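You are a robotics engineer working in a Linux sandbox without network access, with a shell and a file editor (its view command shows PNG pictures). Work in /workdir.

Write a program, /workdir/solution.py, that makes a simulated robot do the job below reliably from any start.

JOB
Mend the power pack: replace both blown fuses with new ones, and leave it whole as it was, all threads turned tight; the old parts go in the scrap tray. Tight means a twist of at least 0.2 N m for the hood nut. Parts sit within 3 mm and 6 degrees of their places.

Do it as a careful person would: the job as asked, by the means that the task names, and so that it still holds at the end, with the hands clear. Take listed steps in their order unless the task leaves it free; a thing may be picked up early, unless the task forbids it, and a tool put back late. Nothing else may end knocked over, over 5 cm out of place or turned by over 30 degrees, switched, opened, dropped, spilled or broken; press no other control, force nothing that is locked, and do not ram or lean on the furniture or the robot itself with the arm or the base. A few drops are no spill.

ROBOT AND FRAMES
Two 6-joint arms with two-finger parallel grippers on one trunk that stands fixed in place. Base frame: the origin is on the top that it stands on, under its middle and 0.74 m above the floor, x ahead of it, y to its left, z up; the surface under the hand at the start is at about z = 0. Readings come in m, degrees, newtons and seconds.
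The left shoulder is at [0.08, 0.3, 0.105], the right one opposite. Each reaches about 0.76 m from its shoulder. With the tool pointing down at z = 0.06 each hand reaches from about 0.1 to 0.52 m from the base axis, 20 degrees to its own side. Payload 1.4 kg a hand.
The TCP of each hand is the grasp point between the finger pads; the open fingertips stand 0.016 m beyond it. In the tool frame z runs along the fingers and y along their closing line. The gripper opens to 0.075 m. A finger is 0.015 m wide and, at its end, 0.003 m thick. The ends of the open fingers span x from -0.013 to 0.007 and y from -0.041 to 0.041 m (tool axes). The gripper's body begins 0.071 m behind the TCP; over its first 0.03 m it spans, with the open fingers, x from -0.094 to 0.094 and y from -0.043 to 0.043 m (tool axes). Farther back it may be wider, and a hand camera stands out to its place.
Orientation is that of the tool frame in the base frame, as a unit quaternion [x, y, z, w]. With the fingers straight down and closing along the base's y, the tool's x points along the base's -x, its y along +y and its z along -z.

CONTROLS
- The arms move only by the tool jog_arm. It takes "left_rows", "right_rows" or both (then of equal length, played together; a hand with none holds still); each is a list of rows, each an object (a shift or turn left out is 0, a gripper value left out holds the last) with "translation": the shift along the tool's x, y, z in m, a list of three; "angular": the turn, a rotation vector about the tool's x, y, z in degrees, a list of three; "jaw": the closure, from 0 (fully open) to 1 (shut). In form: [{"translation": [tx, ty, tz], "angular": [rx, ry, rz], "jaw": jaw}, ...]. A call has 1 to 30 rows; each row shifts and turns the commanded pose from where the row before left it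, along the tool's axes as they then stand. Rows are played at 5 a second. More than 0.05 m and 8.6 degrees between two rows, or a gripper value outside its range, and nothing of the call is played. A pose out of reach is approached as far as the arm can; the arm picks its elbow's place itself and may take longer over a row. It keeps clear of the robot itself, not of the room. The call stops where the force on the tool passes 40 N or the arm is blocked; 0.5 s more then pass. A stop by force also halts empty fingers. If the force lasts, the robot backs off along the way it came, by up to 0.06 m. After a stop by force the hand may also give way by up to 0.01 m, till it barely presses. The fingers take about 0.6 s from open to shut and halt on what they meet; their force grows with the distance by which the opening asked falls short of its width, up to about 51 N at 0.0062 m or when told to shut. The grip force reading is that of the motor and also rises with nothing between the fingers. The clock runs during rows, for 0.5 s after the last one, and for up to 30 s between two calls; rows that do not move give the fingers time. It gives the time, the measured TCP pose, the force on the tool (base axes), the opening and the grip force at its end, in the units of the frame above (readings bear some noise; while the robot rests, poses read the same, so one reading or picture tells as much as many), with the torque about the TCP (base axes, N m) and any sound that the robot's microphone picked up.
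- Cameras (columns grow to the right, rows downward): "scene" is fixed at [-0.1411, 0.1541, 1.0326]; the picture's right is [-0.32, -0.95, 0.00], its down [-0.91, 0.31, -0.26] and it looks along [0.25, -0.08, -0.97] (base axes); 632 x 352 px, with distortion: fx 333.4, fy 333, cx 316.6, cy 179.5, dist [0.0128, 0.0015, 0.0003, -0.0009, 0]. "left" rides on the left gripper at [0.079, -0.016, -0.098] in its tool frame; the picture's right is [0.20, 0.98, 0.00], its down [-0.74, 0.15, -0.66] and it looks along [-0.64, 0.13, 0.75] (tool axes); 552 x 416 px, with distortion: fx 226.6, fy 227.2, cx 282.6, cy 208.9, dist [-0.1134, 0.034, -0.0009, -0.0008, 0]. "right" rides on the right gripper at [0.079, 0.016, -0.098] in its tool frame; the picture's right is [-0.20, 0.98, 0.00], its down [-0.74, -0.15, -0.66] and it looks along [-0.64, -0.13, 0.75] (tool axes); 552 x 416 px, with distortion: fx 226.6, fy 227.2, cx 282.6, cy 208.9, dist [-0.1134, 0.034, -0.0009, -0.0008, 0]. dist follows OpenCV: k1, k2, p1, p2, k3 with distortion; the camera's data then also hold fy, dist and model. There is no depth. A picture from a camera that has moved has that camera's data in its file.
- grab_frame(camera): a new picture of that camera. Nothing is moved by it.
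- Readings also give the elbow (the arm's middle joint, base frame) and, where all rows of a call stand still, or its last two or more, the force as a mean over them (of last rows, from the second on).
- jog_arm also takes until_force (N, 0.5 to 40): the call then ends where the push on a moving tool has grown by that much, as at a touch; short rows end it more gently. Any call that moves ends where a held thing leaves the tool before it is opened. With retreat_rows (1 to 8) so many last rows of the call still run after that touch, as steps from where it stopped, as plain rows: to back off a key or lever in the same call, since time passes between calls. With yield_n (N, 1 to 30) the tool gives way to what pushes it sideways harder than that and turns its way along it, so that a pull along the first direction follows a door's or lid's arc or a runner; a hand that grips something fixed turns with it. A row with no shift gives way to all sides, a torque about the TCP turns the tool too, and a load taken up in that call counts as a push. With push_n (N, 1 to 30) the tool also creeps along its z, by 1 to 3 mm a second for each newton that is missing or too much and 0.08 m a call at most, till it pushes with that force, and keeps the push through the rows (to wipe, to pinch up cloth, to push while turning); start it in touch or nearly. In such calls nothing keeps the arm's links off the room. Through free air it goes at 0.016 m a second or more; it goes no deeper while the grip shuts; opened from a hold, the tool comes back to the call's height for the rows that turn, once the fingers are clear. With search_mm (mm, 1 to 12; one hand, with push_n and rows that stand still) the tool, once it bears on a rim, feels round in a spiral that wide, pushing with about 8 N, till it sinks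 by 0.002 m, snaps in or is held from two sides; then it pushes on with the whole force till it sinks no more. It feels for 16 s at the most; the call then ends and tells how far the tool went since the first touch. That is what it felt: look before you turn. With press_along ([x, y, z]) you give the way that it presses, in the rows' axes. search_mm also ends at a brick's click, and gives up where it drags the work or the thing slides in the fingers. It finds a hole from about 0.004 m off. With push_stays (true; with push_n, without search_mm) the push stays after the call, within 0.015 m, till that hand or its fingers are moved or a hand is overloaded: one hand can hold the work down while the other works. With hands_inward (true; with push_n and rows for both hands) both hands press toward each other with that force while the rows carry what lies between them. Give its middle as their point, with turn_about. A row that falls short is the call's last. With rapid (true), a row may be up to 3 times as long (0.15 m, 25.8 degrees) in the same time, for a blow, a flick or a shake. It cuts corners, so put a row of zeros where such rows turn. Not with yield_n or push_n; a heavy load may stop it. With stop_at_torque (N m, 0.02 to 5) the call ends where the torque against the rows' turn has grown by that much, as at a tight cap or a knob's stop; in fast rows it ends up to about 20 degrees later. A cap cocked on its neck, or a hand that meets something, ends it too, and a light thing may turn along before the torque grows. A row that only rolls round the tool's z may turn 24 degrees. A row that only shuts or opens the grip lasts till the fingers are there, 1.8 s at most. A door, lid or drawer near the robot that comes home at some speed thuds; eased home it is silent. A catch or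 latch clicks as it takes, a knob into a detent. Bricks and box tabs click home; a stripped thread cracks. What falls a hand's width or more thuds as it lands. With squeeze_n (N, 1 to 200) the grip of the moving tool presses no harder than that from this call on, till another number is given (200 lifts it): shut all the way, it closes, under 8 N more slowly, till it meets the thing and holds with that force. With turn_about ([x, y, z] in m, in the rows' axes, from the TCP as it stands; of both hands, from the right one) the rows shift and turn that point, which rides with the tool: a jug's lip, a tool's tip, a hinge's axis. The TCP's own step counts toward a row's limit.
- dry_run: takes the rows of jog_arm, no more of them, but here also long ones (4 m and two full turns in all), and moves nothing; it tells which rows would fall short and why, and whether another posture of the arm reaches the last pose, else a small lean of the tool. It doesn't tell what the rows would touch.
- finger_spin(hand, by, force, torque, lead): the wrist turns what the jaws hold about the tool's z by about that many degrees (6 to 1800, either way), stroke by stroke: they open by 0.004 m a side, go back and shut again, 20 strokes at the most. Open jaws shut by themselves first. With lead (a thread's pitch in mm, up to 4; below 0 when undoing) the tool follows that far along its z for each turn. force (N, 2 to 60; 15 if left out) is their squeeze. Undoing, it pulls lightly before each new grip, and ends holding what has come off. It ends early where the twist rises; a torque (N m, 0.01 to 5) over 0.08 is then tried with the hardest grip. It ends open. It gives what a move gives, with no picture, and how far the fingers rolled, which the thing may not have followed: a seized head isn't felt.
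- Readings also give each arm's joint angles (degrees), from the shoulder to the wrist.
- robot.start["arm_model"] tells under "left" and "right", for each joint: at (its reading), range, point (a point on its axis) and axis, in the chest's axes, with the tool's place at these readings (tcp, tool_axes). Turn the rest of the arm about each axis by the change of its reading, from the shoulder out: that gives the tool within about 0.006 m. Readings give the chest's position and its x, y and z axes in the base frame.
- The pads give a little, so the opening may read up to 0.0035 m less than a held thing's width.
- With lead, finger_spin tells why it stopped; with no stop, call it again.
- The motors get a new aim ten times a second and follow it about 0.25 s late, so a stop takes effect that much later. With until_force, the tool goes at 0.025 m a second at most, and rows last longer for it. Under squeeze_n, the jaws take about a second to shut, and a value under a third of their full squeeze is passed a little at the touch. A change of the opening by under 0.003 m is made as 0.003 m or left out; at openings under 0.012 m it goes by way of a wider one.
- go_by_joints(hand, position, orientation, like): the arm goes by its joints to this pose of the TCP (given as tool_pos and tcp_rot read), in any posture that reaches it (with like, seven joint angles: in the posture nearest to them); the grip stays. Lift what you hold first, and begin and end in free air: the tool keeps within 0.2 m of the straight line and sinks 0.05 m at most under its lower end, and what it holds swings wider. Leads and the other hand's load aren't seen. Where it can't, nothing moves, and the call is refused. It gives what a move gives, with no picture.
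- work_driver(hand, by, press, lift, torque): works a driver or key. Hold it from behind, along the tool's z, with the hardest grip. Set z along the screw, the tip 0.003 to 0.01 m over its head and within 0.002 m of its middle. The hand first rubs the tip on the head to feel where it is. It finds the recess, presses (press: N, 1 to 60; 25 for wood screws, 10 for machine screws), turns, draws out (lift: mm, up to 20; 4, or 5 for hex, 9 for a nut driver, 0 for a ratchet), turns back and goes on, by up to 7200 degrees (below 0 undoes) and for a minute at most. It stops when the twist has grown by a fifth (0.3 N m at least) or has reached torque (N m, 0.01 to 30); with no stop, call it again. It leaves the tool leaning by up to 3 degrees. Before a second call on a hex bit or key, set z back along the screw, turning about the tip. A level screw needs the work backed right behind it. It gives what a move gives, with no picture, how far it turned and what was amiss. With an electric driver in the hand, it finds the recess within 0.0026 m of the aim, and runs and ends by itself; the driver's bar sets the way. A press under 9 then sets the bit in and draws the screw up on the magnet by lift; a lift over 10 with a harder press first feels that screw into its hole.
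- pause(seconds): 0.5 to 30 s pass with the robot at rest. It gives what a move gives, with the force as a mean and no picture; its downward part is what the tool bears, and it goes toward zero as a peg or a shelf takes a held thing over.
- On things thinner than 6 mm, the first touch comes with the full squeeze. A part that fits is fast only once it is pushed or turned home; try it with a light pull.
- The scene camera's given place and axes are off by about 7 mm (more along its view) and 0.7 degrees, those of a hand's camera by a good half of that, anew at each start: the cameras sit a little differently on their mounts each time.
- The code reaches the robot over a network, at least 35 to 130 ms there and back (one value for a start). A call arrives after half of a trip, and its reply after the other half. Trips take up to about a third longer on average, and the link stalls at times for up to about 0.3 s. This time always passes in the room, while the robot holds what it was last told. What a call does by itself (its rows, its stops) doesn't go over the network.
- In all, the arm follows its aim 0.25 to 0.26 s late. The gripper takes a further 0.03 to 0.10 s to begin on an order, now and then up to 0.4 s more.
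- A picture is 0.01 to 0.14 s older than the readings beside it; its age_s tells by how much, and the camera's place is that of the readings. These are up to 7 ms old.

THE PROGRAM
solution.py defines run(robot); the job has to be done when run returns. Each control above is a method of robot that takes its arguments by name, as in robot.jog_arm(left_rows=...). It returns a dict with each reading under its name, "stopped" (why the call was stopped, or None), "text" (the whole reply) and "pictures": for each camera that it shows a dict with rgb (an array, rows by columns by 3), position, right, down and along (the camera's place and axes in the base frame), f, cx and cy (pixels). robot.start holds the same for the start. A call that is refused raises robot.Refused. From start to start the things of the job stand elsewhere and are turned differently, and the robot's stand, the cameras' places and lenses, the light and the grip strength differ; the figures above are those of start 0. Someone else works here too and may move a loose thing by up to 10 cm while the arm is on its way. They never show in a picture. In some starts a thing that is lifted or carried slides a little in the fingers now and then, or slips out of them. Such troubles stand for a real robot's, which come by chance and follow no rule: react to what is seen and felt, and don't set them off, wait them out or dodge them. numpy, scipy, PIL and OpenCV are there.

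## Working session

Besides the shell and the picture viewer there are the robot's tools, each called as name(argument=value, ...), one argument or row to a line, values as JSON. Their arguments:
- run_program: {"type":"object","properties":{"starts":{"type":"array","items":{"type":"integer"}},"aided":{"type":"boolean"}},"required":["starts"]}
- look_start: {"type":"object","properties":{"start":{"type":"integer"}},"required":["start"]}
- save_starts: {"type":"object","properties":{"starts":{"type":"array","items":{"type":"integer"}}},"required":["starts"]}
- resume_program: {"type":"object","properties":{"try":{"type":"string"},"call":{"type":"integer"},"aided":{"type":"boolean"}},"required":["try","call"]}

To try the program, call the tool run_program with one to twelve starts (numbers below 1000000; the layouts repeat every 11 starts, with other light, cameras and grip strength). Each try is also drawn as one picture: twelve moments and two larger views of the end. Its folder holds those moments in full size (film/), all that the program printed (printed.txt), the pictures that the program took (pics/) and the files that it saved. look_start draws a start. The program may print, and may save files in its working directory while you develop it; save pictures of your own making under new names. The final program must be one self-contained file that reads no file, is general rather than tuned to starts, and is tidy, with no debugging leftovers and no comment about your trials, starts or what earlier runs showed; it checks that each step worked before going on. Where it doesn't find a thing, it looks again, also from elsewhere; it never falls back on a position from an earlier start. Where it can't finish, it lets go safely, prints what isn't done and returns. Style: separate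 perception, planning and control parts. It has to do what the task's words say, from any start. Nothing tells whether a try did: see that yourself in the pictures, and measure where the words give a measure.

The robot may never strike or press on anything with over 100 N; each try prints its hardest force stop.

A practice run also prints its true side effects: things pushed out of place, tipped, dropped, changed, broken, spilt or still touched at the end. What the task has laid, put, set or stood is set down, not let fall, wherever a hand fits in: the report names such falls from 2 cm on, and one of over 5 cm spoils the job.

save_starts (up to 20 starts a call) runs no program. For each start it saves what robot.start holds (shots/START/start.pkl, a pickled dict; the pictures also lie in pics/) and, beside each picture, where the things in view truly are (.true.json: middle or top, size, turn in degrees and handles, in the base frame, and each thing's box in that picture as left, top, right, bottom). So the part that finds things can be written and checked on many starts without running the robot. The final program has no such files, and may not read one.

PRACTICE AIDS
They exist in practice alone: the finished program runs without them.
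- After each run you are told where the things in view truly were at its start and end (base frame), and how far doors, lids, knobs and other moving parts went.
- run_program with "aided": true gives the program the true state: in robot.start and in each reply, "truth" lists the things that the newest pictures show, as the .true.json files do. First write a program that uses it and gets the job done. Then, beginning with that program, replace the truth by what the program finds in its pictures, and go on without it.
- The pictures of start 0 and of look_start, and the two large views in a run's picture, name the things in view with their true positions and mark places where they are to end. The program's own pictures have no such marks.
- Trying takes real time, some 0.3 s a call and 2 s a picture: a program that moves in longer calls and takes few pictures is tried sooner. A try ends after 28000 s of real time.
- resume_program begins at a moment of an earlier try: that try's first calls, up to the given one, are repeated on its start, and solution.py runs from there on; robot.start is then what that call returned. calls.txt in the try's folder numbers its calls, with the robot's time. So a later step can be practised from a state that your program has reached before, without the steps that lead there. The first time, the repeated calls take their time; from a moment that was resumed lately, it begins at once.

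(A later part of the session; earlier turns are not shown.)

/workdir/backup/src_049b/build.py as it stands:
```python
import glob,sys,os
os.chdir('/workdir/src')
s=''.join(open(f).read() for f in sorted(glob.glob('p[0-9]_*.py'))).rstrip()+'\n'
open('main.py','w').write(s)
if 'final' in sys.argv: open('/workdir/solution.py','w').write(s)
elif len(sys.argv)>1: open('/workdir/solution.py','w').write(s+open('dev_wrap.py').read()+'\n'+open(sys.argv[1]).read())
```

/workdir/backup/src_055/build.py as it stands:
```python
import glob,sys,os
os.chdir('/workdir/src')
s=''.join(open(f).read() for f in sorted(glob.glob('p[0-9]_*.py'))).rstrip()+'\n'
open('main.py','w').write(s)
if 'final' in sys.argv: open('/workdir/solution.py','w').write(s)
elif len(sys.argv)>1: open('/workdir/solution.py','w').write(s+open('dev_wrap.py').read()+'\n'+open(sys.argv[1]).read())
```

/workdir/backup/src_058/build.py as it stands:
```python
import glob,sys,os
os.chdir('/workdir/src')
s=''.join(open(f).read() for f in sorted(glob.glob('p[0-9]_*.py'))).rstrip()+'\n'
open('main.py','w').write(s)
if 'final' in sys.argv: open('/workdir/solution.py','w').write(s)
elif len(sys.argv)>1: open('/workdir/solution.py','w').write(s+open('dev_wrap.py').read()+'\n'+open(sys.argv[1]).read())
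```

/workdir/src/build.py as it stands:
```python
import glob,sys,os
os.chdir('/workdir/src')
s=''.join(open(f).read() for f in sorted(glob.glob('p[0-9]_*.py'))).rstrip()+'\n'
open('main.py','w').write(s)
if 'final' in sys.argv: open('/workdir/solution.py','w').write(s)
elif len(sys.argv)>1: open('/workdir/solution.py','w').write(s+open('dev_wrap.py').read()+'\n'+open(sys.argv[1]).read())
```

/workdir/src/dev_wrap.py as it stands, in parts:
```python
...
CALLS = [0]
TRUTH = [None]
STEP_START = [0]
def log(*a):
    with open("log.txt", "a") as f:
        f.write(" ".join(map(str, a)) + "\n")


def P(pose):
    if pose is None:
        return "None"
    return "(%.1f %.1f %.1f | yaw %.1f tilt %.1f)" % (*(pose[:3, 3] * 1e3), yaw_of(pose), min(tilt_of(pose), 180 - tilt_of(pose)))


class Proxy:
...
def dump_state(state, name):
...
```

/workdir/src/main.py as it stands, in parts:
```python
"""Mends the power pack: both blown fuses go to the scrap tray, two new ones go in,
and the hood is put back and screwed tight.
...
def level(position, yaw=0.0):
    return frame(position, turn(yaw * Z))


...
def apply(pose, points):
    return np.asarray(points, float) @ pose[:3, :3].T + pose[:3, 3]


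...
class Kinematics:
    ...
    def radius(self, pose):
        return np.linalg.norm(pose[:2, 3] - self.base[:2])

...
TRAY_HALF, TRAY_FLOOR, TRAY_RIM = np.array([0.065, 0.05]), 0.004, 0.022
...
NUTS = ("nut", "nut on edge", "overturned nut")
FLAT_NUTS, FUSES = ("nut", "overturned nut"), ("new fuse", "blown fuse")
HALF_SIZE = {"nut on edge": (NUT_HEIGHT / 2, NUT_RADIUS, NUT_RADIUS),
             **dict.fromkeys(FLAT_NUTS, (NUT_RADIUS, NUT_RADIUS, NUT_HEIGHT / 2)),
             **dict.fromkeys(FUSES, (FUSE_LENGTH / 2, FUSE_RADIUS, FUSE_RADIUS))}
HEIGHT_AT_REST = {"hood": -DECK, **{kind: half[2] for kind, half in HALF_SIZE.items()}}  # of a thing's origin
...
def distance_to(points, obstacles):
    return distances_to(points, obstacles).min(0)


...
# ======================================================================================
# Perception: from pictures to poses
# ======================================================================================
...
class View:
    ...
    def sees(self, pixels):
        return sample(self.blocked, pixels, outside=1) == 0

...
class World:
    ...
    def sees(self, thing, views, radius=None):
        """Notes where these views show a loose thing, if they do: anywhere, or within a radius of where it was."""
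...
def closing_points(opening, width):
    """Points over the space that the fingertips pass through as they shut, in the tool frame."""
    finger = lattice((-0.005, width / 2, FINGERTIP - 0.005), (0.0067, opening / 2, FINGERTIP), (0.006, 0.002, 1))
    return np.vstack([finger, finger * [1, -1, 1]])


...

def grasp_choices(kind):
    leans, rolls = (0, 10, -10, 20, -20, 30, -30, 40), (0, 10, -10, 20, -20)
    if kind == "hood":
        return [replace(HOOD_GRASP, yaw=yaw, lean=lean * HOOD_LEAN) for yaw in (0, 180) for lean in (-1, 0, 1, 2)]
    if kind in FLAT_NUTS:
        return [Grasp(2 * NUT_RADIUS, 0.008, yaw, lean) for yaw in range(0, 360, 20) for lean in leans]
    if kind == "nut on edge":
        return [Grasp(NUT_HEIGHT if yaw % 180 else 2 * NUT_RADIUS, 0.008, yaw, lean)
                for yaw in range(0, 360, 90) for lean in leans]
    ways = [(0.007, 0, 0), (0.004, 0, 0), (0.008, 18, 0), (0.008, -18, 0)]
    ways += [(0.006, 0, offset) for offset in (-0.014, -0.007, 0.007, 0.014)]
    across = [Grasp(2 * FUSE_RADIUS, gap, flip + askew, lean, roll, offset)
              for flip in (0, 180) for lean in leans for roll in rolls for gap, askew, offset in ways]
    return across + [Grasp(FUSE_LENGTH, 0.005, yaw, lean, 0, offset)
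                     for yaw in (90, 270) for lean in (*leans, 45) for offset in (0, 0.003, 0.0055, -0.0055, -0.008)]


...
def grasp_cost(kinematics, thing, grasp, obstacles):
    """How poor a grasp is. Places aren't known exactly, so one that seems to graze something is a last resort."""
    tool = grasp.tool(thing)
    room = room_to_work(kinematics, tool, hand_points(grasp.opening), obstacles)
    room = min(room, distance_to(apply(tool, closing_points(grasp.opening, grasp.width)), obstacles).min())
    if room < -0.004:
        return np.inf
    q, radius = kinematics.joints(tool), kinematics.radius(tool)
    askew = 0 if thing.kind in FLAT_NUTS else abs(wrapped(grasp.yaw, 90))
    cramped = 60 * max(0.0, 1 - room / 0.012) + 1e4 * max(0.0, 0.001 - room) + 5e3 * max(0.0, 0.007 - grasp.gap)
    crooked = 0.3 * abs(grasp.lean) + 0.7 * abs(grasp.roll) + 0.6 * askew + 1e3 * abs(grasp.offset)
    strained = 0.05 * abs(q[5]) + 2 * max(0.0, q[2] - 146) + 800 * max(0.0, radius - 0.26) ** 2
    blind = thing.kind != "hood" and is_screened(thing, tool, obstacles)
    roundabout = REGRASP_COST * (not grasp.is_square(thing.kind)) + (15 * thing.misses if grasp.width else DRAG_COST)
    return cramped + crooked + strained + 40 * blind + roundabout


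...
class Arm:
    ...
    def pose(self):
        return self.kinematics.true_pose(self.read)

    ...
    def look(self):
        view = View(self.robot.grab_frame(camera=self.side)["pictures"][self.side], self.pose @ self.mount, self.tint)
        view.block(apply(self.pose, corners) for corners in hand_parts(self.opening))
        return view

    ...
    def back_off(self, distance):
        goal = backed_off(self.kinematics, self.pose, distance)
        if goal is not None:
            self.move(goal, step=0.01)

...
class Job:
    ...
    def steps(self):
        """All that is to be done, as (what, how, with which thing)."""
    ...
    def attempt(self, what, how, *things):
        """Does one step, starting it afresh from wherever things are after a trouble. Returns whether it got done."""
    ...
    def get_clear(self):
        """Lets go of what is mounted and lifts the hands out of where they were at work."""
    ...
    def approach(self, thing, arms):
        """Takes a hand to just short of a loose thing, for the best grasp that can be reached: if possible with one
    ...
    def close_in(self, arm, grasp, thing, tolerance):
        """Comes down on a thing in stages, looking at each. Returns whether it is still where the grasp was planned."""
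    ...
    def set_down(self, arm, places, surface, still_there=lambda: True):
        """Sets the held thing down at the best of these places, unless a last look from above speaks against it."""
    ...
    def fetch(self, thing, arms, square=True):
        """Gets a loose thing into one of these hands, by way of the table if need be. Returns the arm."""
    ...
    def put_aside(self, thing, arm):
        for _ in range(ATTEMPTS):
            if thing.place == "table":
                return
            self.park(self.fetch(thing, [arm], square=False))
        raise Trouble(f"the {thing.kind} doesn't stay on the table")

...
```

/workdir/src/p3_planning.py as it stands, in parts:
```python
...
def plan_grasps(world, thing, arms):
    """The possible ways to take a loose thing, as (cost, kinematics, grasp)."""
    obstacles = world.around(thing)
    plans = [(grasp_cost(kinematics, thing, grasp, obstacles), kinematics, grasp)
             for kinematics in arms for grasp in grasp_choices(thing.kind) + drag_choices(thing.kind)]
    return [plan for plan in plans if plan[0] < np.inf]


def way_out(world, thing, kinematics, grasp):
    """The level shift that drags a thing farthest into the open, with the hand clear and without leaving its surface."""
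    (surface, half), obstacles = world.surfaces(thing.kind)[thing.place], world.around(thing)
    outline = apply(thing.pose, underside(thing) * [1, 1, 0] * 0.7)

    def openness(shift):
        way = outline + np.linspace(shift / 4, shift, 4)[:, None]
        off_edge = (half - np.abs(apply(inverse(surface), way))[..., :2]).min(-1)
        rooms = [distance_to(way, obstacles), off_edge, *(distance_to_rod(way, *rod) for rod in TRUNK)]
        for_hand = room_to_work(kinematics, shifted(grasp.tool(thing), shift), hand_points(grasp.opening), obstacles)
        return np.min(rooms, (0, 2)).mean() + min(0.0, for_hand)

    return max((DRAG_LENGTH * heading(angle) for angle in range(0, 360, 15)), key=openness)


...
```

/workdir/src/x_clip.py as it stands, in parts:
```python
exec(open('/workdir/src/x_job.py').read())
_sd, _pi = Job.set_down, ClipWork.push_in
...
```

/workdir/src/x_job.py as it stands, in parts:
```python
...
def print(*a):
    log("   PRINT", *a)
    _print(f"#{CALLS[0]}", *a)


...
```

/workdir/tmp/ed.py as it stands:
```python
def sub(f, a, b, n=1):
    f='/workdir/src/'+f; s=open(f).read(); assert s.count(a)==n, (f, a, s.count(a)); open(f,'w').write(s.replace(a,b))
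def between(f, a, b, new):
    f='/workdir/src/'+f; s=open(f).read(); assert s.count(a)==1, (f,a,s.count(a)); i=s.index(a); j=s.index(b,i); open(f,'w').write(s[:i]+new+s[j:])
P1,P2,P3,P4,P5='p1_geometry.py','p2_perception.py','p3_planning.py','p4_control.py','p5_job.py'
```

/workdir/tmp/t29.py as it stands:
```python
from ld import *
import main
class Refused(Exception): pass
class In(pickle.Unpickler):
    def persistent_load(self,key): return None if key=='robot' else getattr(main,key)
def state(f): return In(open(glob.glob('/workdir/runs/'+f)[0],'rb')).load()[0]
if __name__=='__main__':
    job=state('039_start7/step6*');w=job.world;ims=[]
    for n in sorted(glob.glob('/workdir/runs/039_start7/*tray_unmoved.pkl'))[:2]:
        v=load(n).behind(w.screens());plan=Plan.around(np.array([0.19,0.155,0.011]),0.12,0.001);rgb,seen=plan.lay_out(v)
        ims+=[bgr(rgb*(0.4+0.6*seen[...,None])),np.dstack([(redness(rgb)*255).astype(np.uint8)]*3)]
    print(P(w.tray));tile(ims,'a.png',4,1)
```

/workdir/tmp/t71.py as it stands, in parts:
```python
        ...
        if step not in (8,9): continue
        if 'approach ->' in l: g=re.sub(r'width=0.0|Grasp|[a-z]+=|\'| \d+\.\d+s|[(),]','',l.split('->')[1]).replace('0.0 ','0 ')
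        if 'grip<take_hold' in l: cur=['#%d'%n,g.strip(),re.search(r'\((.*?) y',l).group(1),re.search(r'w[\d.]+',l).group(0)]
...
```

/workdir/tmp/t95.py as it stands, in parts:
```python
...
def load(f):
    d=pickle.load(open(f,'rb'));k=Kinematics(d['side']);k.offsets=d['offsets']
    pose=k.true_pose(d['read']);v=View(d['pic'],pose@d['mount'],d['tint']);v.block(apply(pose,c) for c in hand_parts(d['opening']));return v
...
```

```bash
cd /workdir/src; PYTHONPATH=/workdir/tmp python3 - <<'EOF'
from ed import *
sub(P3,'''"""The level shift that drags a thing farthest into the open, with the hand clear and without leaving its surface."""''','''"""The level shift that drags a thing farthest into the open, with the hand clear and on the same surface."""''',1)
EOF
python3 build.py; cd ../tmp; cat > t150.py <<'EOF'
from t29 import *
from multiprocessing import Pool
def one(f):
    job=In(open(f,'rb')).load()[0];w=job.world;out=[]
    for t in w.things:
        if t.kind in FUSES+NUTS and t.place in ('table','rest'):
            t0=time.process_time()
            pl=sorted(plan_grasps(w,t,[a.kinematics for a in job.arms]),key=lambda p:p[0])
            real=[p for p in pl if p[2].width];dr=[p for p in pl if not p[2].width]
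            out.append('%s %s %s real %.0f (10th %.0f) drag %.0f  %.1fs'%(f[14:25],t.kind,P(t.pose)[:22],real[0][0] if real else 999,real[min(9,len(real)-1)][0] if real else 999,dr[0][0] if dr else 999,time.process_time()-t0))
    return out
for o in Pool(2).map(one,sorted(glob.glob('/workdir/runs/053_*/step6_*.p'))):
    for l in o:
        if 'fuse' in l or '66' in l[:12]: print(l)
EOF
python3 t150.py
```

```text
053_start66 nut (259.3 41.8 7.0 | yaw  real 4 (10th 15) drag 94  0.8s
053_start66 nut (199.2 -240.2 7.0 | ya real 2 (10th 28) drag 91  0.6s
053_start66 new fuse (2.8 123.6 5.0 | yaw - real 42 (10th 58) drag 108  2.4s
053_start66 new fuse (125.3 -187.1 5.0 | ya real 20 (10th 50) drag 105  2.4s
053_start67 new fuse (119.8 79.9 5.0 | yaw  real 20 (10th 46) drag 104  2.1s
053_start67 new fuse (18.5 97.5 15.0 | yaw  real 84 (10th 95) drag 141  1.8s
053_start69 new fuse (-24.3 182.3 5.0 | yaw real 26 (10th 38) drag 95  2.1s
053_start69 new fuse (242.5 -26.0 5.0 | yaw real 4 (10th 34) drag 94  2.5s
053_start70 new fuse (218.2 63.7 5.0 | yaw  real 10 (10th 39) drag 93  2.7s
053_start70 new fuse (37.7 -116.5 5.0 | yaw real 23 (10th 39) drag 98  2.8s
053_start71 new fuse (-14.0 194.0 5.0 | yaw real 4 (10th 36) drag 92  1.8s
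053_start71 new fuse (108.5 89.2 5.0 | yaw  real 34 (10th 48) drag 93  2.9s
053_start72 new fuse (105.4 67.4 5.0 | yaw  real 20 (10th 43) drag 101  2.3s
053_start72 new fuse (7.3 201.4 5.0 | yaw - real 92 (10th 109) drag 170  1.8s
053_start73 new fuse (85.7 106.2 5.0 | yaw  real 40 (10th 56) drag 95  2.1s
053_start73 new fuse (248.5 -35.9 5.0 | yaw real 42 (10th 46) drag 117  2.5s
053_start74 new fuse (-36.7 133.7 5.0 | yaw real 29 (10th 37) drag 97  2.2s
053_start74 new fuse (247.9 -64.2 5.0 | yaw real 6 (10th 31) drag 96  2.7s
053_start75 new fuse (-28.1 158.1 5.0 | yaw real 17 (10th 38) drag 96  2.0s
053_start75 new fuse (-48.4 117.2 5.0 | yaw real 31 (10th 37) drag 97  2.3s
053_start76 new fuse (-32.0 82.4 5.0 | yaw  real 9 (10th 39) drag 100  2.7s
053_start76 new fuse (93.6 83.2 5.0 | yaw - real 5 (10th 28) drag 95  3.0s
```

```bash
cd /workdir/src; PYTHONPATH=/workdir/tmp python3 - <<'EOF'
from ed import *
sub(P3,'''    room = min(room, distance_to(apply(tool, closing_points(grasp.opening, grasp.width)), obstacles).min())
    if room < -0.004:
        return np.inf
''','''    closing_room = distance_to(apply(tool, closing_points(grasp.opening, grasp.width)), obstacles).min()
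    if room < -0.004 or closing_room < min(room, 0.0) - 0.001:  # something else would be between the fingers
        return np.inf
''',1)
EOF
cat > x_corner.py <<'EOF'
exec(open('/workdir/src/x_job.py').read())


def where(job, thing):
    name = "nut" if thing.kind in NUTS else thing.kind
    tray = [o for o in TRUTH[0] or [] if o["name"] == "scrap tray" and "centre" in o]
    near = [o for o in TRUTH[0] or [] if name in o["name"] and "centre" in o]
    near.sort(key=lambda o: np.linalg.norm(np.array(o["centre"]) - thing.pose[:3, 3]))
    return " ".join("%s/%s/%s" % ([round(x * 1e3) for x in o["centre"]], round(o["yaw"]), o["tilt"]) for o in near[:1] + tray[:1])


def trap(job, thing, rng, drop):
    g, world, arm = globals(), job.world, job.arms[0]
    corner = rng.choice((-1, 1), 2)
    half = np.array(HALF_SIZE[thing.kind][:2])
    job.fetch(thing, [arm], square=False)
    inner = (TRAY_HALF - 0.003 - half) * corner
    spot = inner - 0.016 * corner
    yaws = range(0, 360, 30) if thing.kind in NUTS else (0, 180)
    if thing.kind in FUSES:
        spot[0] = inner[0] - 0.004 * corner[0]
    places = [(0, world.tray @ level((*spot, TRAY_FLOOR + HEIGHT_AT_REST[thing.kind]), yaw)) for yaw in yaws]
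    job.set_down(arm, places, "tray")
    choices, out = g["grasp_choices"], g["way_out"]
    g["grasp_choices"] = lambda kind: []
    g["way_out"] = lambda world, thing, *a: (apply(world.tray, (*(inner + 0.003 * corner), 0)) - thing.pose[:3, 3]) * [1, 1, 0]
    try:
        for _ in range(3):
            arm, grasp = job.approach(thing, [arm])
            if job.close_in(arm, grasp, thing, 0.01):
                break
        job.drag(arm, grasp, thing)
        arm.back_off(0.05)
    finally:
        g["grasp_choices"], g["way_out"] = choices, out
    world.sees(thing, [arm.look()], 0.13)
    return corner


_drag = Job.drag


def drag(self, arm, grasp, thing):
    before = where(self, thing)
    _drag(self, arm, grasp, thing)
    log("   DRAG", grasp, before, "aim", P(thing.pose))
    DRAGS[0] += 1


Job.drag, DRAGS = drag, [0]


def run(robot):
    robot = Proxy(robot)
    rng = np.random.default_rng(int(np.asarray(robot.start["pictures"]["scene"]["rgb"]).sum()))
    job = Job(robot)
    try:
        for i, (what, how, *things) in enumerate(job.steps()[:4]):
            STEP_START[0] = CALLS[0]
            log("=====", i, what, "call", CALLS[0])
            if not job.attempt(what, how, *things):
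                return print("FAILED", what)
        fuse = min(job.new, key=lambda fuse: job.arms[0].kinematics.radius(fuse.pose))
        for i, thing in enumerate((job.nuts[0], fuse)):
            STEP_START[0] = CALLS[0]
            views, job.views = job.views, []
            try:
                corner = trap(job, thing, rng, False)
            except Trouble as trouble:
                print("no trap", thing.kind, trouble)
                job.get_clear()
                continue
            dump_state((job, 3, CALLS[0]), f"step{20 + i}_{CALLS[0]}.p")
            STEP_START[0], DRAGS[0] = CALLS[0], 0
            log("===== trapped", CALLS[0])
            print(thing.kind, "trapped", corner, where(job, thing))
            ok = job.attempt("free it", lambda: job.put_aside(thing, job.arms[0]))
            print(" freed", ok, "drags", DRAGS[0])
        job.attempt("finish", job.finish)
    except Exception:
        print(traceback.format_exc()[-400:])
EOF
python3 build.py; awk 'length>120' main.py; (cd ../tmp; python3 t150.py | awk '{print $(NF-6),$(NF-5)}' | tr '\n' ' '); python3 build.py x_corner.py
```

```text
real 4 real 2 real 35 real 20 real 20 real 84 real 26 real 4 real 10 real 23 real 4 real 34 real 20 real 92 real 40 real 42 real 29 real 6 real 17 real 31 real 9 real 5 
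```

run_program(
  starts=[77,78,79,80,81,82,83,84,85,86,87],
  aided=true,
)

```text
start 77: the program ran to its end; ended at 449 s after 311 calls; force stops 0; side effects: none; picture: runs/059_start77/film.png
truly, at the start (base frame, m): power pack hood middle [0.135, -0.06, 0.082], turned -90.0 degrees; new fuse middle [0.0, 0.119, 0.005], turned -70.0 degrees; new fuse middle [0.125, -0.19, 0.005], turned 124.0 degrees; hood nut middle [0.135, 0.012, 0.097], turned -90.0 degrees; hood nut middle [0.135, -0.132, 0.097], turned -90.0 degrees; scrap tray top [0.19, 0.155, 0.004], turned -90.0 degrees; scrap tray middle [0.19, 0.155, 0.011], turned -90.0 degrees; power pack leaflet middle [0.43, -0.016, 0.133], turned -107.0 degrees; nail brush middle [0.46, 0.62, 0.137], turned -10.0 degrees; power pack chassis middle [0.135, -0.06, 0.051], turned -90.0 degrees; safety goggles middle [0.3, 0.66, 0.157], turned -75.0 degrees; fuse rest middle [0.065, 0.145, 0.011], turned -90.0 degrees; cross screwdriver middle [0.62, 0.64, 0.135], turned -70.0 degrees
truly, at the end (base frame, m): power pack hood middle [0.135, -0.06, 0.082], turned -90.0 degrees; new fuse middle [-0.042, 0.138, 0.005], turned -59.0 degrees; new fuse middle [0.125, -0.19, 0.005], turned 124.0 degrees; hood nut middle [0.323, 0.196, 0.007], turned -136.0 degrees; hood nut middle [0.135, -0.132, 0.097], turned -90.0 degrees; scrap tray top [0.187, 0.162, 0.004], turned -90.0 degrees; scrap tray middle [0.187, 0.162, 0.011], turned -90.0 degrees; safety goggles middle [0.3, 0.66, 0.157], turned -75.0 degrees; fuse rest middle [0.065, 0.145, 0.011], turned -90.0 degrees; power pack chassis middle [0.135, -0.06, 0.051], turned -90.0 degrees; nail brush middle [0.46, 0.62, 0.137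], turned -10.0 degrees; power pack leaflet middle [0.43, -0.016, 0.133], turned -107.0 degrees
#177 nut trapped [-1 -1] [218, 117, 11]/-47/0 [191, 154, 11]/-90/0
#207 Trying to free it: the fingers didn't shut on the nut.
#247  freed True drags 0
#292 no trap new fuse there is no place for the new fuse

start 78: the program ran to its end; ended at 399 s after 262 calls; force stops 0; side effects: none; picture: runs/059_start78/film.png
truly, at the start (base frame, m): power pack hood middle [0.135, -0.06, 0.082], turned -90.0 degrees; new fuse middle [0.013, 0.094, 0.015], turned 46.0 degrees; new fuse middle [0.114, 0.076, 0.005], turned -61.0 degrees; hood nut middle [0.135, 0.012, 0.097], turned -90.0 degrees; hood nut middle [0.135, -0.132, 0.097], turned -90.0 degrees; scrap tray top [0.19, 0.155, 0.004], turned -90.0 degrees; scrap tray middle [0.19, 0.155, 0.011], turned -90.0 degrees; nail brush middle [0.46, 0.62, 0.137], turned -10.0 degrees; power pack leaflet middle [0.4, -0.181, 0.133], turned -105.0 degrees; safety goggles middle [0.3, 0.66, 0.157], turned -75.0 degrees; cross screwdriver middle [0.62, 0.64, 0.135], turned -70.0 degrees; power pack chassis middle [0.135, -0.06, 0.051], turned -90.0 degrees; fuse rest middle [0.025, 0.108, 0.011], turned -120.0 degrees
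truly, at the end (base frame, m): power pack hood middle [0.135, -0.06, 0.082], turned -90.0 degrees; new fuse middle [0.32, 0.215, 0.005], turned -91.0 degrees; new fuse middle [0.114, 0.076, 0.005], turned -61.0 degrees; hood nut middle [0.336, 0.134, 0.007], turned -33.0 degrees; hood nut middle [0.135, -0.132, 0.097], turned -90.0 degrees; scrap tray top [0.201, 0.14, 0.004], turned -90.0 degrees; power pack leaflet middle [0.4, -0.181, 0.133], turned -105.0 degrees; scrap tray middle [0.201, 0.14, 0.011], turned -90.0 degrees; safety goggles middle [0.3, 0.66, 0.157], turned -75.0 degrees; nail brush middle [0.46, 0.62, 0.137], turned -10.0 degrees; power pack chassis middle [0.135, -0.06, 0.051], turned -90.0 degrees; fuse rest middle [0.025, 0.108, 0.011], turned -120.0 degrees
#177 nut trapped [-1 -1] [219, 115, 11]/-34/0 [201, 143, 11]/-90/0
#210  freed True drags 0
#241 no trap new fuse there is no place for the new fuse

start 79: the program ran to its end; ended at 684 s after 518 calls; force stops 3, the hardest at 48 N; side effects: pp scrap was pushed out of place; pp fuse0 is still touched; pp scrap is still touched; picture: runs/059_start79/film.png
truly, at the start (base frame, m): power pack hood middle [0.135, -0.06, 0.082], turned -90.0 degrees; new fuse middle [0.126, 0.053, 0.005], turned 0.0 degrees; new fuse middle [0.265, -0.063, 0.005], turned -125.0 degrees; hood nut middle [0.135, 0.012, 0.097], turned -90.0 degrees; hood nut middle [0.135, -0.132, 0.097], turned -90.0 degrees; scrap tray top [0.19, 0.155, 0.004], turned -90.0 degrees; power pack leaflet middle [0.451, -0.097, 0.133], turned -89.0 degrees; scrap tray middle [0.19, 0.155, 0.011], turned -90.0 degrees; power pack chassis middle [0.135, -0.06, 0.051], turned -90.0 degrees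; nail brush middle [0.46, 0.62, 0.137], turned -10.0 degrees; safety goggles middle [0.3, 0.66, 0.157], turned -75.0 degrees; fuse rest middle [0.065, 0.145, 0.011], turned -90.0 degrees; cross screwdriver middle [0.62, 0.64, 0.135], turned -70.0 degrees
truly, at the end (base frame, m): power pack hood middle [0.135, -0.06, 0.082], turned -90.0 degrees; new fuse middle [0.309, 0.194, 0.027], turned 89.0 degrees; new fuse middle [0.265, -0.063, 0.005], turned -125.0 degrees; hood nut middle [0.33, 0.27, 0.011], turned 44.0 degrees; hood nut middle [0.135, -0.132, 0.097], turned -90.0 degrees; scrap tray middle [0.374, 0.235, 0.011], turned -1.0 degrees; fuse rest middle [0.065, 0.145, 0.011], turned -90.0 degrees; power pack chassis middle [0.135, -0.06, 0.051], turned -90.0 degrees; power pack leaflet middle [0.451, -0.097, 0.133], turned -89.0 degrees
#179 nut trapped [ 1 -1] [220, 203, 11]/-28/0 [193, 158, 11]/-90/0
#238 Trying to free it: the fingers didn't shut on the nut.
#300 Trying to free it: the fingers didn't shut on the nut.
#342 Trying to free it: the fingers didn't shut on the nut.
#382 Trying to free it: the fingers didn't shut on the nut.
#424  freed True drags 1
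#458 no trap new fuse there is no place for the new fuse
#470 Trying to finish: something is in the way of the new fuse.
#482 Trying to finish: something is in the way of the new fuse.
#494 Trying to finish: something is in the way of the new fuse.
#506 Trying to finish: something is in the way of the new fuse.
#518 Trying to finish: something is in the way of the new fuse.

start 80: the program ran to its end; ended at 426 s after 296 calls; force stops 0; side effects: none; picture: runs/059_start80/film.png
truly, at the start (base frame, m): power pack hood middle [0.135, -0.06, 0.082], turned -90.0 degrees; new fuse middle [0.245, -0.027, 0.005], turned -121.0 degrees; new fuse middle [-0.022, 0.178, 0.005], turned -136.0 degrees; hood nut middle [0.135, 0.012, 0.097], turned -90.0 degrees; hood nut middle [0.135, -0.132, 0.097], turned -90.0 degrees; scrap tray top [0.19, 0.155, 0.004], turned -90.0 degrees; power pack leaflet middle [0.449, -0.09, 0.133], turned -85.0 degrees; scrap tray middle [0.19, 0.155, 0.011], turned -90.0 degrees; power pack chassis middle [0.135, -0.06, 0.051], turned -90.0 degrees; nail brush middle [0.46, 0.62, 0.137], turned -10.0 degrees; safety goggles middle [0.3, 0.66, 0.157], turned -75.0 degrees; fuse rest middle [0.065, 0.145, 0.011], turned -90.0 degrees; cross screwdriver middle [0.62, 0.64, 0.135], turned -70.0 degrees
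truly, at the end (base frame, m): power pack hood middle [0.135, -0.06, 0.082], turned -90.0 degrees; new fuse middle [0.245, -0.027, 0.005], turned -121.0 degrees; new fuse middle [0.328, 0.199, 0.005], turned 30.0 degrees; hood nut middle [0.326, 0.277, 0.007], turned 33.0 degrees; hood nut middle [0.135, -0.132, 0.097], turned -90.0 degrees; scrap tray top [0.191, 0.149, 0.004], turned -89.0 degrees; scrap tray middle [0.191, 0.149, 0.011], turned -89.0 degrees; safety goggles middle [0.3, 0.66, 0.157], turned -75.0 degrees; fuse rest middle [0.065, 0.145, 0.011], turned -90.0 degrees; power pack leaflet middle [0.449, -0.09, 0.133], turned -85.0 degrees; nail brush middle [0.46, 0.62, 0.137], turned -10.0 degrees; power pack chassis middle [0.135, -0.06, 0.051], turned -90.0 degrees
#172 nut trapped [1 1] [171, 197, 11]/32/0 [184, 163, 11]/-90/0
#252  freed True drags 2
#273 no trap new fuse there is no place for the new fuse

start 81: the program ran to its end; ended at 436 s after 333 calls; force stops 1, the hardest at 41 N; side effects: none; picture: runs/059_start81/film.png
truly, at the start (base frame, m): power pack hood middle [0.135, -0.06, 0.082], turned -90.0 degrees; new fuse middle [0.218, 0.065, 0.005], turned -172.0 degrees; new fuse middle [0.039, -0.117, 0.005], turned -156.0 degrees; hood nut middle [0.135, 0.012, 0.097], turned -90.0 degrees; hood nut middle [0.135, -0.132, 0.097], turned -90.0 degrees; scrap tray top [0.19, 0.155, 0.004], turned -90.0 degrees; scrap tray middle [0.19, 0.155, 0.011], turned -90.0 degrees; nail brush middle [0.46, 0.62, 0.137], turned -10.0 degrees; power pack leaflet middle [0.411, -0.056, 0.133], turned -98.0 degrees; safety goggles middle [0.3, 0.66, 0.157], turned -75.0 degrees; fuse rest middle [0.065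, 0.145, 0.011], turned -90.0 degrees; cross screwdriver middle [0.62, 0.64, 0.135], turned -70.0 degrees; power pack chassis middle [0.135, -0.06, 0.051], turned -90.0 degrees
truly, at the end (base frame, m): power pack hood middle [0.135, -0.06, 0.082], turned -90.0 degrees; new fuse middle [0.318, 0.223, 0.005], turned -148.0 degrees; new fuse middle [0.039, -0.117, 0.005], turned -156.0 degrees; hood nut middle [0.301, 0.302, 0.007], turned 26.0 degrees; hood nut middle [0.135, -0.132, 0.097], turned -90.0 degrees; scrap tray top [0.191, 0.153, 0.004], turned -90.0 degrees; scrap tray middle [0.191, 0.153, 0.011], turned -90.0 degrees; safety goggles middle [0.3, 0.66, 0.157], turned -75.0 degrees; fuse rest middle [0.065, 0.145, 0.011], turned -90.0 degrees; nail brush middle [0.46, 0.62, 0.137], turned -10.0 degrees; power pack chassis middle [0.135, -0.06, 0.051], turned -90.0 degrees; power pack leaflet middle [0.411, -0.056, 0.133], turned -98.0 degrees
#180 nut trapped [1 1] [167, 199, 11]/26/0 [186, 160, 11]/-90/0
#287  freed True drags 2
#313 no trap new fuse there is no place for the new fuse

start 82: the program ran to its end; ended at 654 s after 430 calls; force stops 0; side effects: pp scrap was pushed out of place; pp fuse1 is still touched; picture: runs/059_start82/film.png
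truly, at the start (base frame, m): power pack hood middle [0.135, -0.06, 0.082], turned -90.0 degrees; new fuse middle [0.105, 0.092, 0.005], turned 162.0 degrees; new fuse middle [-0.012, 0.201, 0.005], turned 103.0 degrees; hood nut middle [0.135, 0.012, 0.097], turned -90.0 degrees; hood nut middle [0.135, -0.132, 0.097], turned -90.0 degrees; scrap tray top [0.19, 0.155, 0.004], turned -90.0 degrees; power pack leaflet middle [0.433, -0.06, 0.133], turned -75.0 degrees; scrap tray middle [0.19, 0.155, 0.011], turned -90.0 degrees; power pack chassis middle [0.135, -0.06, 0.051], turned -90.0 degrees; nail brush middle [0.46, 0.62, 0.137], turned -10.0 degrees; fuse rest middle [0.065, 0.145, 0.011], turned -90.0 degrees; cross screwdriver middle [0.62, 0.64, 0.135], turned -70.0 degrees
truly, at the end (base frame, m): power pack hood middle [0.135, -0.06, 0.082], turned -90.0 degrees; new fuse middle [0.098, 0.092, 0.005], turned 161.0 degrees; new fuse middle [0.327, 0.203, 0.026], turned -122.0 degrees; hood nut middle [0.135, -0.132, 0.097], turned -90.0 degrees; scrap tray middle [0.37, 0.239, 0.011], turned 0.0 degrees; fuse rest middle [0.065, 0.145, 0.011], turned -90.0 degrees; power pack leaflet middle [0.46, -0.066, 0.133], turned -81.0 degrees; power pack chassis middle [0.135, -0.06, 0.051], turned -90.0 degrees
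#177 nut trapped [ 1 -1] [221, 203, 11]/3/0 [191, 156, 11]/-90/0
#212 Trying to free it: the fingers didn't shut on the nut.
#250  freed True drags 0
#301 new fuse trapped [1 1] [163, 196, 5]/90/0 [371, 246, 11]/-3/0
#336 Trying to free it: something is in the way of the new fuse.
#345 Trying to free it: something is in the way of the new fuse.
#354 Trying to free it: something is in the way of the new fuse.
#363 Trying to free it: something is in the way of the new fuse.
#372 Trying to free it: something is in the way of the new fuse.
#372  freed False drags 0
#381 Trying to finish: something is in the way of the new fuse.
#394 Trying to finish: something is in the way of the new fuse.
#406 Trying to finish: something is in the way of the new fuse.
#418 Trying to finish: something is in the way of the new fuse.
#430 Trying to finish: something is in the way of the new fuse.

start 83: the program ran to its end; ended at 404 s after 287 calls; force stops 0; side effects: none; picture: runs/059_start83/film.png
truly, at the start (base frame, m): power pack hood middle [0.135, -0.06, 0.082], turned -90.0 degrees; new fuse middle [0.0, 0.2, 0.005], turned 114.0 degrees; new fuse middle [0.1, 0.066, 0.005], turned 141.0 degrees; hood nut middle [0.135, 0.012, 0.097], turned -90.0 degrees; hood nut middle [0.135, -0.132, 0.097], turned -90.0 degrees; scrap tray top [0.19, 0.155, 0.004], turned -90.0 degrees; scrap tray middle [0.19, 0.155, 0.011], turned -90.0 degrees; power pack leaflet middle [0.454, -0.019, 0.133], turned -76.0 degrees; nail brush middle [0.46, 0.62, 0.137], turned -10.0 degrees; power pack chassis middle [0.135, -0.06, 0.051], turned -90.0 degrees; fuse rest middle [0.065, 0.145, 0.011], turned -90.0 degrees; cross screwdriver middle [0.62, 0.64, 0.135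], turned -70.0 degrees
truly, at the end (base frame, m): power pack hood middle [0.135, -0.06, 0.082], turned -90.0 degrees; new fuse middle [-0.042, 0.182, 0.005], turned 92.0 degrees; new fuse middle [0.1, 0.066, 0.005], turned 141.0 degrees; hood nut middle [0.135, -0.132, 0.097], turned -90.0 degrees; scrap tray top [0.192, 0.15, 0.004], turned -90.0 degrees; scrap tray middle [0.192, 0.15, 0.011], turned -90.0 degrees; fuse rest middle [0.065, 0.145, 0.011], turned -90.0 degrees; power pack chassis middle [0.135, -0.06, 0.051], turned -90.0 degrees; power pack leaflet middle [0.454, -0.019, 0.133], turned -76.0 degrees
#171 nut trapped [1 1] [174, 195, 11]/-116/0 [185, 163, 11]/-90/0
#243  freed True drags 2
#268 no trap new fuse there is no place for the new fuse

start 84: the program ran to its end; ended at 816 s after 528 calls; force stops 0; side effects: pp scrap was pushed out of place; pp fuse1 is still touched; pp scrap is still touched; picture: runs/059_start84/film.png
truly, at the start (base frame, m): power pack hood middle [0.135, -0.06, 0.082], turned -90.0 degrees; new fuse middle [0.255, -0.035, 0.005], turned 23.0 degrees; new fuse middle [0.092, 0.106, 0.005], turned 86.0 degrees; hood nut middle [0.135, 0.012, 0.097], turned -90.0 degrees; hood nut middle [0.135, -0.132, 0.097], turned -90.0 degrees; scrap tray top [0.19, 0.155, 0.004], turned -90.0 degrees; power pack leaflet middle [0.428, -0.133, 0.133], turned -81.0 degrees; scrap tray middle [0.19, 0.155, 0.011], turned -90.0 degrees; power pack chassis middle [0.135, -0.06, 0.051], turned -90.0 degrees; nail brush middle [0.46, 0.62, 0.137], turned -10.0 degrees; safety goggles middle [0.3, 0.66, 0.157], turned -75.0 degrees; fuse rest middle [0.056, 0.157, 0.011], turned -88.0 degrees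; cross screwdriver middle [0.62, 0.64, 0.135], turned -70.0 degrees
truly, at the end (base frame, m): power pack hood middle [0.135, -0.06, 0.082], turned -90.0 degrees; new fuse middle [0.255, -0.035, 0.005], turned 23.0 degrees; new fuse middle [0.33, 0.178, 0.024], turned -180.0 degrees; hood nut middle [0.135, -0.132, 0.097], turned -90.0 degrees; scrap tray top [0.289, 0.22, 0.018], turned 0.0 degrees; scrap tray middle [0.289, 0.22, 0.025], turned 0.0 degrees; fuse rest middle [0.056, 0.159, 0.011], turned -86.0 degrees; power pack leaflet middle [0.428, -0.133, 0.133], turned -81.0 degrees; power pack chassis middle [0.135, -0.06, 0.051], turned -90.0 degrees
#176 nut trapped [1 1] [165, 192, 11]/-61/0 [189, 156, 11]/-90/0
#228  freed True drags 1
#277 new fuse trapped [-1  1] [151, 109, 9]/89/23 [183, 145, 11]/-91/0
#324 Trying to free it: the fingers didn't shut on the new fuse.
#363 Trying to free it: the fingers didn't shut on the new fuse.
#453 Trying to free it: something is in the way of the new fuse.
#462 Trying to free it: something is in the way of the new fuse.
#471 Trying to free it: something is in the way of the new fuse.
#471  freed False drags 0
#480 Trying to finish: something is in the way of the new fuse.
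#492 Trying to finish: something is in the way of the new fuse.
#504 Trying to finish: something is in the way of the new fuse.
#516 Trying to finish: something is in the way of the new fuse.
#528 Trying to finish: something is in the way of the new fuse.

start 85: the program ran to its end; ended at 505 s after 342 calls; force stops 0; side effects: none; picture: runs/059_start85/film.png
truly, at the start (base frame, m): power pack hood middle [0.135, -0.06, 0.082], turned -90.0 degrees; new fuse middle [0.249, -0.067, 0.005], turned 140.0 degrees; new fuse middle [-0.037, 0.131, 0.005], turned -71.0 degrees; hood nut middle [0.135, 0.012, 0.097], turned -90.0 degrees; hood nut middle [0.135, -0.132, 0.097], turned -90.0 degrees; scrap tray top [0.19, 0.155, 0.004], turned -90.0 degrees; scrap tray middle [0.19, 0.155, 0.011], turned -90.0 degrees; power pack leaflet middle [0.427, -0.035, 0.133], turned -89.0 degrees; power pack chassis middle [0.135, -0.06, 0.051], turned -90.0 degrees; nail brush middle [0.46, 0.62, 0.137], turned -10.0 degrees; safety goggles middle [0.3, 0.66, 0.157], turned -75.0 degrees; fuse rest middle [0.065, 0.145, 0.011], turned -90.0 degrees; cross screwdriver middle [0.62, 0.64, 0.135], turned -70.0 degrees
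truly, at the end (base frame, m): power pack hood middle [0.135, -0.06, 0.082], turned -90.0 degrees; new fuse middle [0.249, -0.067, 0.005], turned 140.0 degrees; new fuse middle [0.249, 0.295, 0.005], turned -150.0 degrees; hood nut middle [0.33, 0.258, 0.007], turned -44.0 degrees; hood nut middle [0.135, -0.132, 0.097], turned -90.0 degrees; scrap tray top [0.227, 0.174, 0.004], turned -94.0 degrees; scrap tray middle [0.227, 0.174, 0.011], turned -94.0 degrees; safety goggles middle [0.3, 0.66, 0.157], turned -75.0 degrees; fuse rest middle [0.065, 0.145, 0.011], turned -90.0 degrees; nail brush middle [0.46, 0.62, 0.137], turned -10.0 degrees; power pack chassis middle [0.135, -0.06, 0.051], turned -90.0 degrees; power pack leaflet middle [0.427, -0.035, 0.133], turned -89.0 degrees
#177 overturned nut trapped [ 1 -1] [233, 200, 11]/-115/0 [210, 169, 11]/-92/0
#232  freed True drags 0
#285 new fuse trapped [ 1 -1] [241, 198, 9]/-90/45 [227, 175, 11]/-94/0
#337  freed True drags 0

start 86: the program ran to its end; ended at 386 s after 246 calls; force stops 0; side effects: none; picture: runs/059_start86/film.png
truly, at the start (base frame, m): power pack hood middle [0.135, -0.06, 0.082], turned -90.0 degrees; new fuse middle [-0.024, 0.161, 0.005], turned 96.0 degrees; new fuse middle [-0.045, 0.121, 0.005], turned -61.0 degrees; hood nut middle [0.135, 0.012, 0.097], turned -90.0 degrees; hood nut middle [0.135, -0.132, 0.097], turned -90.0 degrees; scrap tray top [0.19, 0.155, 0.004], turned -90.0 degrees; power pack leaflet middle [0.416, -0.146, 0.133], turned -85.0 degrees; scrap tray middle [0.19, 0.155, 0.011], turned -90.0 degrees; nail brush middle [0.46, 0.62, 0.137], turned -10.0 degrees; fuse rest middle [0.063, 0.155, 0.011], turned -86.0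 degrees; safety goggles middle [0.3, 0.66, 0.157], turned -75.0 degrees; cross screwdriver middle [0.62, 0.64, 0.135], turned -70.0 degrees
truly, at the end (base frame, m): power pack hood middle [0.135, -0.06, 0.082], turned -90.0 degrees; new fuse middle [0.311, 0.234, 0.005], turned 119.0 degrees; new fuse middle [-0.045, 0.121, 0.005], turned -61.0 degrees; hood nut middle [0.328, 0.153, 0.007], turned -4.0 degrees; hood nut middle [0.135, -0.132, 0.097], turned -90.0 degrees; scrap tray top [0.179, 0.144, 0.004], turned -90.0 degrees; scrap tray middle [0.179, 0.144, 0.011], turned -90.0 degrees; power pack leaflet middle [0.416, -0.146, 0.133], turned -85.0 degrees; safety goggles middle [0.3, 0.66, 0.157], turned -75.0 degrees; fuse rest middle [0.063, 0.155, 0.011], turned -86.0 degrees; nail brush middle [0.46, 0.62, 0.137], turned -10.0 degrees; power pack chassis middle [0.135, -0.06, 0.051], turned -90.0 degrees
#175 nut trapped [-1  1] [156, 114, 11]/-64/0 [179, 144, 11]/-90/0
#204  freed True drags 0
#227 no trap new fuse there is no place for the new fuse

start 87: the program ran to its end; ended at 641 s after 437 calls; force stops 0; side effects: none; picture: runs/059_start87/film.png
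truly, at the start (base frame, m): power pack hood middle [0.135, -0.06, 0.082], turned -90.0 degrees; new fuse middle [0.09, 0.081, 0.005], turned 167.0 degrees; new fuse middle [-0.034, 0.08, 0.005], turned -161.0 degrees; hood nut middle [0.135, 0.012, 0.097], turned -90.0 degrees; hood nut middle [0.135, -0.132, 0.097], turned -90.0 degrees; scrap tray top [0.19, 0.155, 0.004], turned -90.0 degrees; power pack leaflet middle [0.375, -0.04, 0.133], turned -93.0 degrees; scrap tray middle [0.19, 0.155, 0.011], turned -90.0 degrees; nail brush middle [0.46, 0.62, 0.137], turned -10.0 degrees; power pack chassis middle [0.135, -0.06, 0.051], turned -90.0 degrees; safety goggles middle [0.3, 0.66, 0.157], turned -75.0 degrees; cross screwdriver middle [0.62, 0.64, 0.135], turned -70.0 degrees; fuse rest middle [-0.006, 0.159, 0.011], turned -104.0 degrees
truly, at the end (base frame, m): power pack hood middle [0.135, -0.06, 0.082], turned -90.0 degrees; new fuse middle [0.078, 0.1, 0.005], turned -1.0 degrees; new fuse middle [-0.034, 0.08, 0.005], turned -161.0 degrees; hood nut middle [0.319, 0.275, 0.007], turned 67.0 degrees; hood nut middle [0.135, -0.132, 0.097], turned -90.0 degrees; scrap tray top [0.199, 0.185, 0.004], turned -94.0 degrees; scrap tray middle [0.199, 0.185, 0.011], turned -94.0 degrees; safety goggles middle [0.3, 0.66, 0.157], turned -75.0 degrees; power pack leaflet middle [0.375, -0.04, 0.133], turned -93.0 degrees; power pack chassis middle [0.135, -0.06, 0.051], turned -90.0 degrees; nail brush middle [0.46, 0.62, 0.137], turned -10.0 degrees; fuse rest middle [-0.006, 0.159, 0.011], turned -104.0 degrees
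#170 nut trapped [1 1] [168, 202, 11]/-13/0 [185, 163, 11]/-90/0
#221  freed True drags 1
#267 new fuse trapped [-1  1] [150, 115, 9]/-90/23 [182, 150, 11]/-91/0
#304 Trying to free it: the fingers didn't shut on the new fuse.
#327 Trying to free it: the fingers didn't shut on the new fuse.
#346 Trying to free it: the fingers didn't shut on the new fuse.
#376 Trying to free it: the fingers didn't shut on the new fuse.
#432  freed True drags 1
```

```bash
cd /workdir; for s in 79 80 81 82; do echo "--- $s"; awk '/===== trapped/{p=1} p' runs/059_start$s/log.txt | grep -E "approach ->|DRAG|PRINT|grip<take|touch ->|trapped" | sed 's/Grasp(//; s/width=0.0/w/; s/offset=0.0)//' | cut -c1-175 | head -24; done
```

```text
--- 79
===== trapped 179
   PRINT nut trapped [ 1 -1] [220, 203, 11]/-28/0 [193, 158, 11]/-90/0
   approach -> ('left', w26, gap=0.008, yaw=320, lean=0, roll=0.0, ) 0.83s
   approach -> ('left', w26, gap=0.008, yaw=200, lean=0, roll=0.0, ) 0.81s
   approach -> ('left', w26, gap=0.008, yaw=220, lean=0, roll=0.0, ) 0.72s
   touch -> 12.4 0.01s
   touch -> 4.6 0.01s
   touch -> -14.2 0.02s
#238 l grip<take_hold<pick_up 1 (204.9 206.1 22.6 y-19 t0.4) lag -0.6 1.1 -0.3 / -0.1 Fz -0.5 Tz 0.03 w31.3 g26  
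   PRINT Trying to free it: the fingers didn't shut on the nut.
   approach -> ('left', width=0, gap=0.003, yaw=150, lean=15, roll=0.0, ) 0.69s
   approach -> ('left', width=0, gap=0.003, yaw=150, lean=0, roll=0.0, ) 0.85s
   touch -> -0.8 0.01s
   DRAG width=0, gap=0.003, yaw=150, lean=0, roll=0.0,  [214, 196, 11]/-40/0 [177, 149, 11]/-93/0 aim (189.0 188.1 11.0 | yaw 120.8 tilt 0.0)
   approach -> ('left', w26, gap=0.008, yaw=160, lean=0, roll=0.0, ) 0.66s
   approach -> ('left', w26, gap=0.008, yaw=100, lean=0, roll=0.0, ) 0.70s
   touch -> 15.1 0.01s
   touch -> -1.9 0.01s
#300 l grip<take_hold<pick_up 1 (207.8 207.7 33.3 y-139 t0.1) lag -1.1 -0.9 -1.4 / 0.2 Fz 2.5 Tz -0.03 w1.9 g29  
   PRINT Trying to free it: the fingers didn't shut on the nut.
   approach -> ('left', w26, gap=0.008, yaw=200, lean=0, roll=0.0, ) 0.44s
   approach -> ('left', w26, gap=0.008, yaw=160, lean=0, roll=0.0, ) 0.66s
   touch -> 16.1 0.02s
   touch -> 0.7 0.01s
--- 80
===== trapped 172
   PRINT nut trapped [1 1] [171, 197, 11]/32/0 [184, 163, 11]/-90/0
   approach -> ('left', width=0, gap=0.003, yaw=180, lean=0, roll=0.0, ) 0.74s
   touch -> -1.5 0.01s
   DRAG width=0, gap=0.003, yaw=180, lean=0, roll=0.0,  [171, 197, 11]/32/0 [184, 163, 11]/-90/0 aim (181.0 184.6 11.0 | yaw 179.3 tilt 0.0)
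   approach -> ('left', w26, gap=0.008, yaw=140, lean=0, roll=0.0, ) 0.88s
   approach -> ('left', width=0, gap=0.003, yaw=180, lean=0, roll=0.0, ) 0.81s
   touch -> -1.5 0.01s
   DRAG width=0, gap=0.003, yaw=180, lean=0, roll=0.0,  [175, 193, 11]/32/0 [187, 160, 11]/-90/0 aim (184.1 180.6 11.0 | yaw 179.3 tilt 0.0)
   approach -> ('left', w26, gap=0.008, yaw=140, lean=0, roll=0.0, ) 0.95s
   approach -> ('left', w26, gap=0.008, yaw=180, lean=0, roll=0.0, ) 0.98s
   touch -> -1.4 0.01s
#238 l grip<take_hold<pick_up 1 (171.7 190.3 18.2 y-1 t0.5) lag -0.3 0.8 -0.9 / 0.2 Fz -0.2 Tz -0.03 w25.0 g31  
   touch -> -3.1 0.02s
   PRINT  freed True drags 2
   approach -> ('left', w1, gap=0.007, yaw=0, lean=-20, roll=0, offset=0)) 2.54s
   touch -> 3.7 0.01s
   touch -> 0.1 0.01s
#271 l grip<take_hold<pick_up 1 (-24.5 180.9 19.8 y-136 t20.0) lag -0.1 0.1 -0.3 / 0.1 Fz 1.6 Tz -0.01 w8.9 g52  
   PRINT no trap new fuse there is no place for the new fuse
   touch -> -1.4 0.01s
--- 81
===== trapped 180
   PRINT nut trapped [1 1] [167, 199, 11]/26/0 [186, 160, 11]/-90/0
   approach -> ('left', width=0, gap=0.003, yaw=180, lean=0, roll=0.0, ) 0.84s
   touch -> -1.6 0.01s
   DRAG width=0, gap=0.003, yaw=180, lean=0, roll=0.0,  [167, 199, 11]/26/0 [186, 160, 11]/-90/0 aim (182.6 182.5 11.0 | yaw 178.7 tilt 0.0)
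   approach -> ('left', w26, gap=0.008, yaw=140, lean=0, roll=0.0, ) 0.90s
   approach -> ('left', width=0, gap=0.003, yaw=180, lean=0, roll=0.0, ) 0.74s
   touch -> -1.6 0.02s
   DRAG width=0, gap=0.003, yaw=180, lean=0, roll=0.0,  [170, 193, 11]/26/0 [189, 155, 11]/-90/0 aim (185.1 176.8 11.0 | yaw 178.7 tilt 0.0)
   approach -> ('left', w26, gap=0.008, yaw=140, lean=0, roll=0.0, ) 1.02s
   approach -> ('left', w26, gap=0.008, yaw=180, lean=0, roll=0.0, ) 0.91s
   touch -> 15.4 0.02s
   touch -> -14.7 0.02s
   touch -> -1.9 0.01s
#273 l grip<take_hold<pick_up 1 (170.3 189.0 18.1 y-2 t0.1) lag -1.1 0.1 -0.1 / 0.1 Fz -0.6 Tz -0.01 w24.8 g28  
   touch -> -3.2 0.01s
   PRINT  freed True drags 2
   approach -> ('left', w1, gap=0.007, yaw=180, lean=0, roll=0, offset=0)) 3.72s
   touch -> -2.3 0.01s
#311 l grip<take_hold<pick_up 1 (217.5 63.7 12.9 y7 t0.4) lag -1.4 0.9 0.2 / 0.1 Fz 0.5 Tz -0.02 w8.8 g59  
   PRINT no trap new fuse there is no place for the new fuse
   touch -> -3.8 0.01s
--- 82
===== trapped 177
   PRINT nut trapped [ 1 -1] [221, 203, 11]/3/0 [191, 156, 11]/-90/0
   approach -> ('left', w26, gap=0.008, yaw=160, lean=0, roll=0.0, ) 0.66s
   touch -> 13.0 0.01s
   touch -> 4.3 0.01s
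   touch -> -0.0 0.01s
#212 l grip<take_hold<pick_up 1 (204.3 221.9 37.1 y-47 t0.6) lag 0.2 -0.4 -0.8 / 0.2 Fz 0.9 Tz -0.04 w0.0 g1  
   PRINT Trying to free it: the fingers didn't shut on the nut.
   approach -> ('left', w26, gap=0.008, yaw=180, lean=0, roll=0.0, ) 0.56s
   approach -> ('left', w26, gap=0.008, yaw=120, lean=0, roll=0.0, ) 0.77s
   touch -> 0.1 0.01s
#237 l grip<take_hold<pick_up 1 (197.6 211.3 19.7 y-87 t0.1) lag -0.1 -0.3 -0.5 / -0.1 Fz 1.9 Tz 0.05 w27.4 g28  
   touch -> 1.3 0.01s
   PRINT  freed True drags 0
   approach -> ('left', w1, gap=0.007, yaw=0, lean=0, roll=0, offset=0)) 2.49s
   touch -> 3.1 0.01s
   touch -> -0.0 0.01s
#268 l grip<take_hold<pick_up 1 (-17.0 194.8 18.6 y-75 t0.2) lag -0.3 -0.4 -0.2 / 0.0 Fz 0.9 Tz -0.01 w8.9 g50  
   touch -> -3.1 0.01s
   approach -> ('left', width=0, gap=0.003, yaw=180, lean=0, roll=0.0, ) 0.05s
   touch -> -4.3 0.01s
   DRAG width=0, gap=0.003, yaw=180, lean=0, roll=0.0,  [159, 197, 5]/90/27 [371, 246, 11]/-3/0 aim (140.5 208.8 9.0 | yaw 93.1 tilt 0.0)
===== trapped 301
   PRINT new fuse trapped [1 1] [163, 196, 5]/90/0 [371, 246, 11]/-3/0
```

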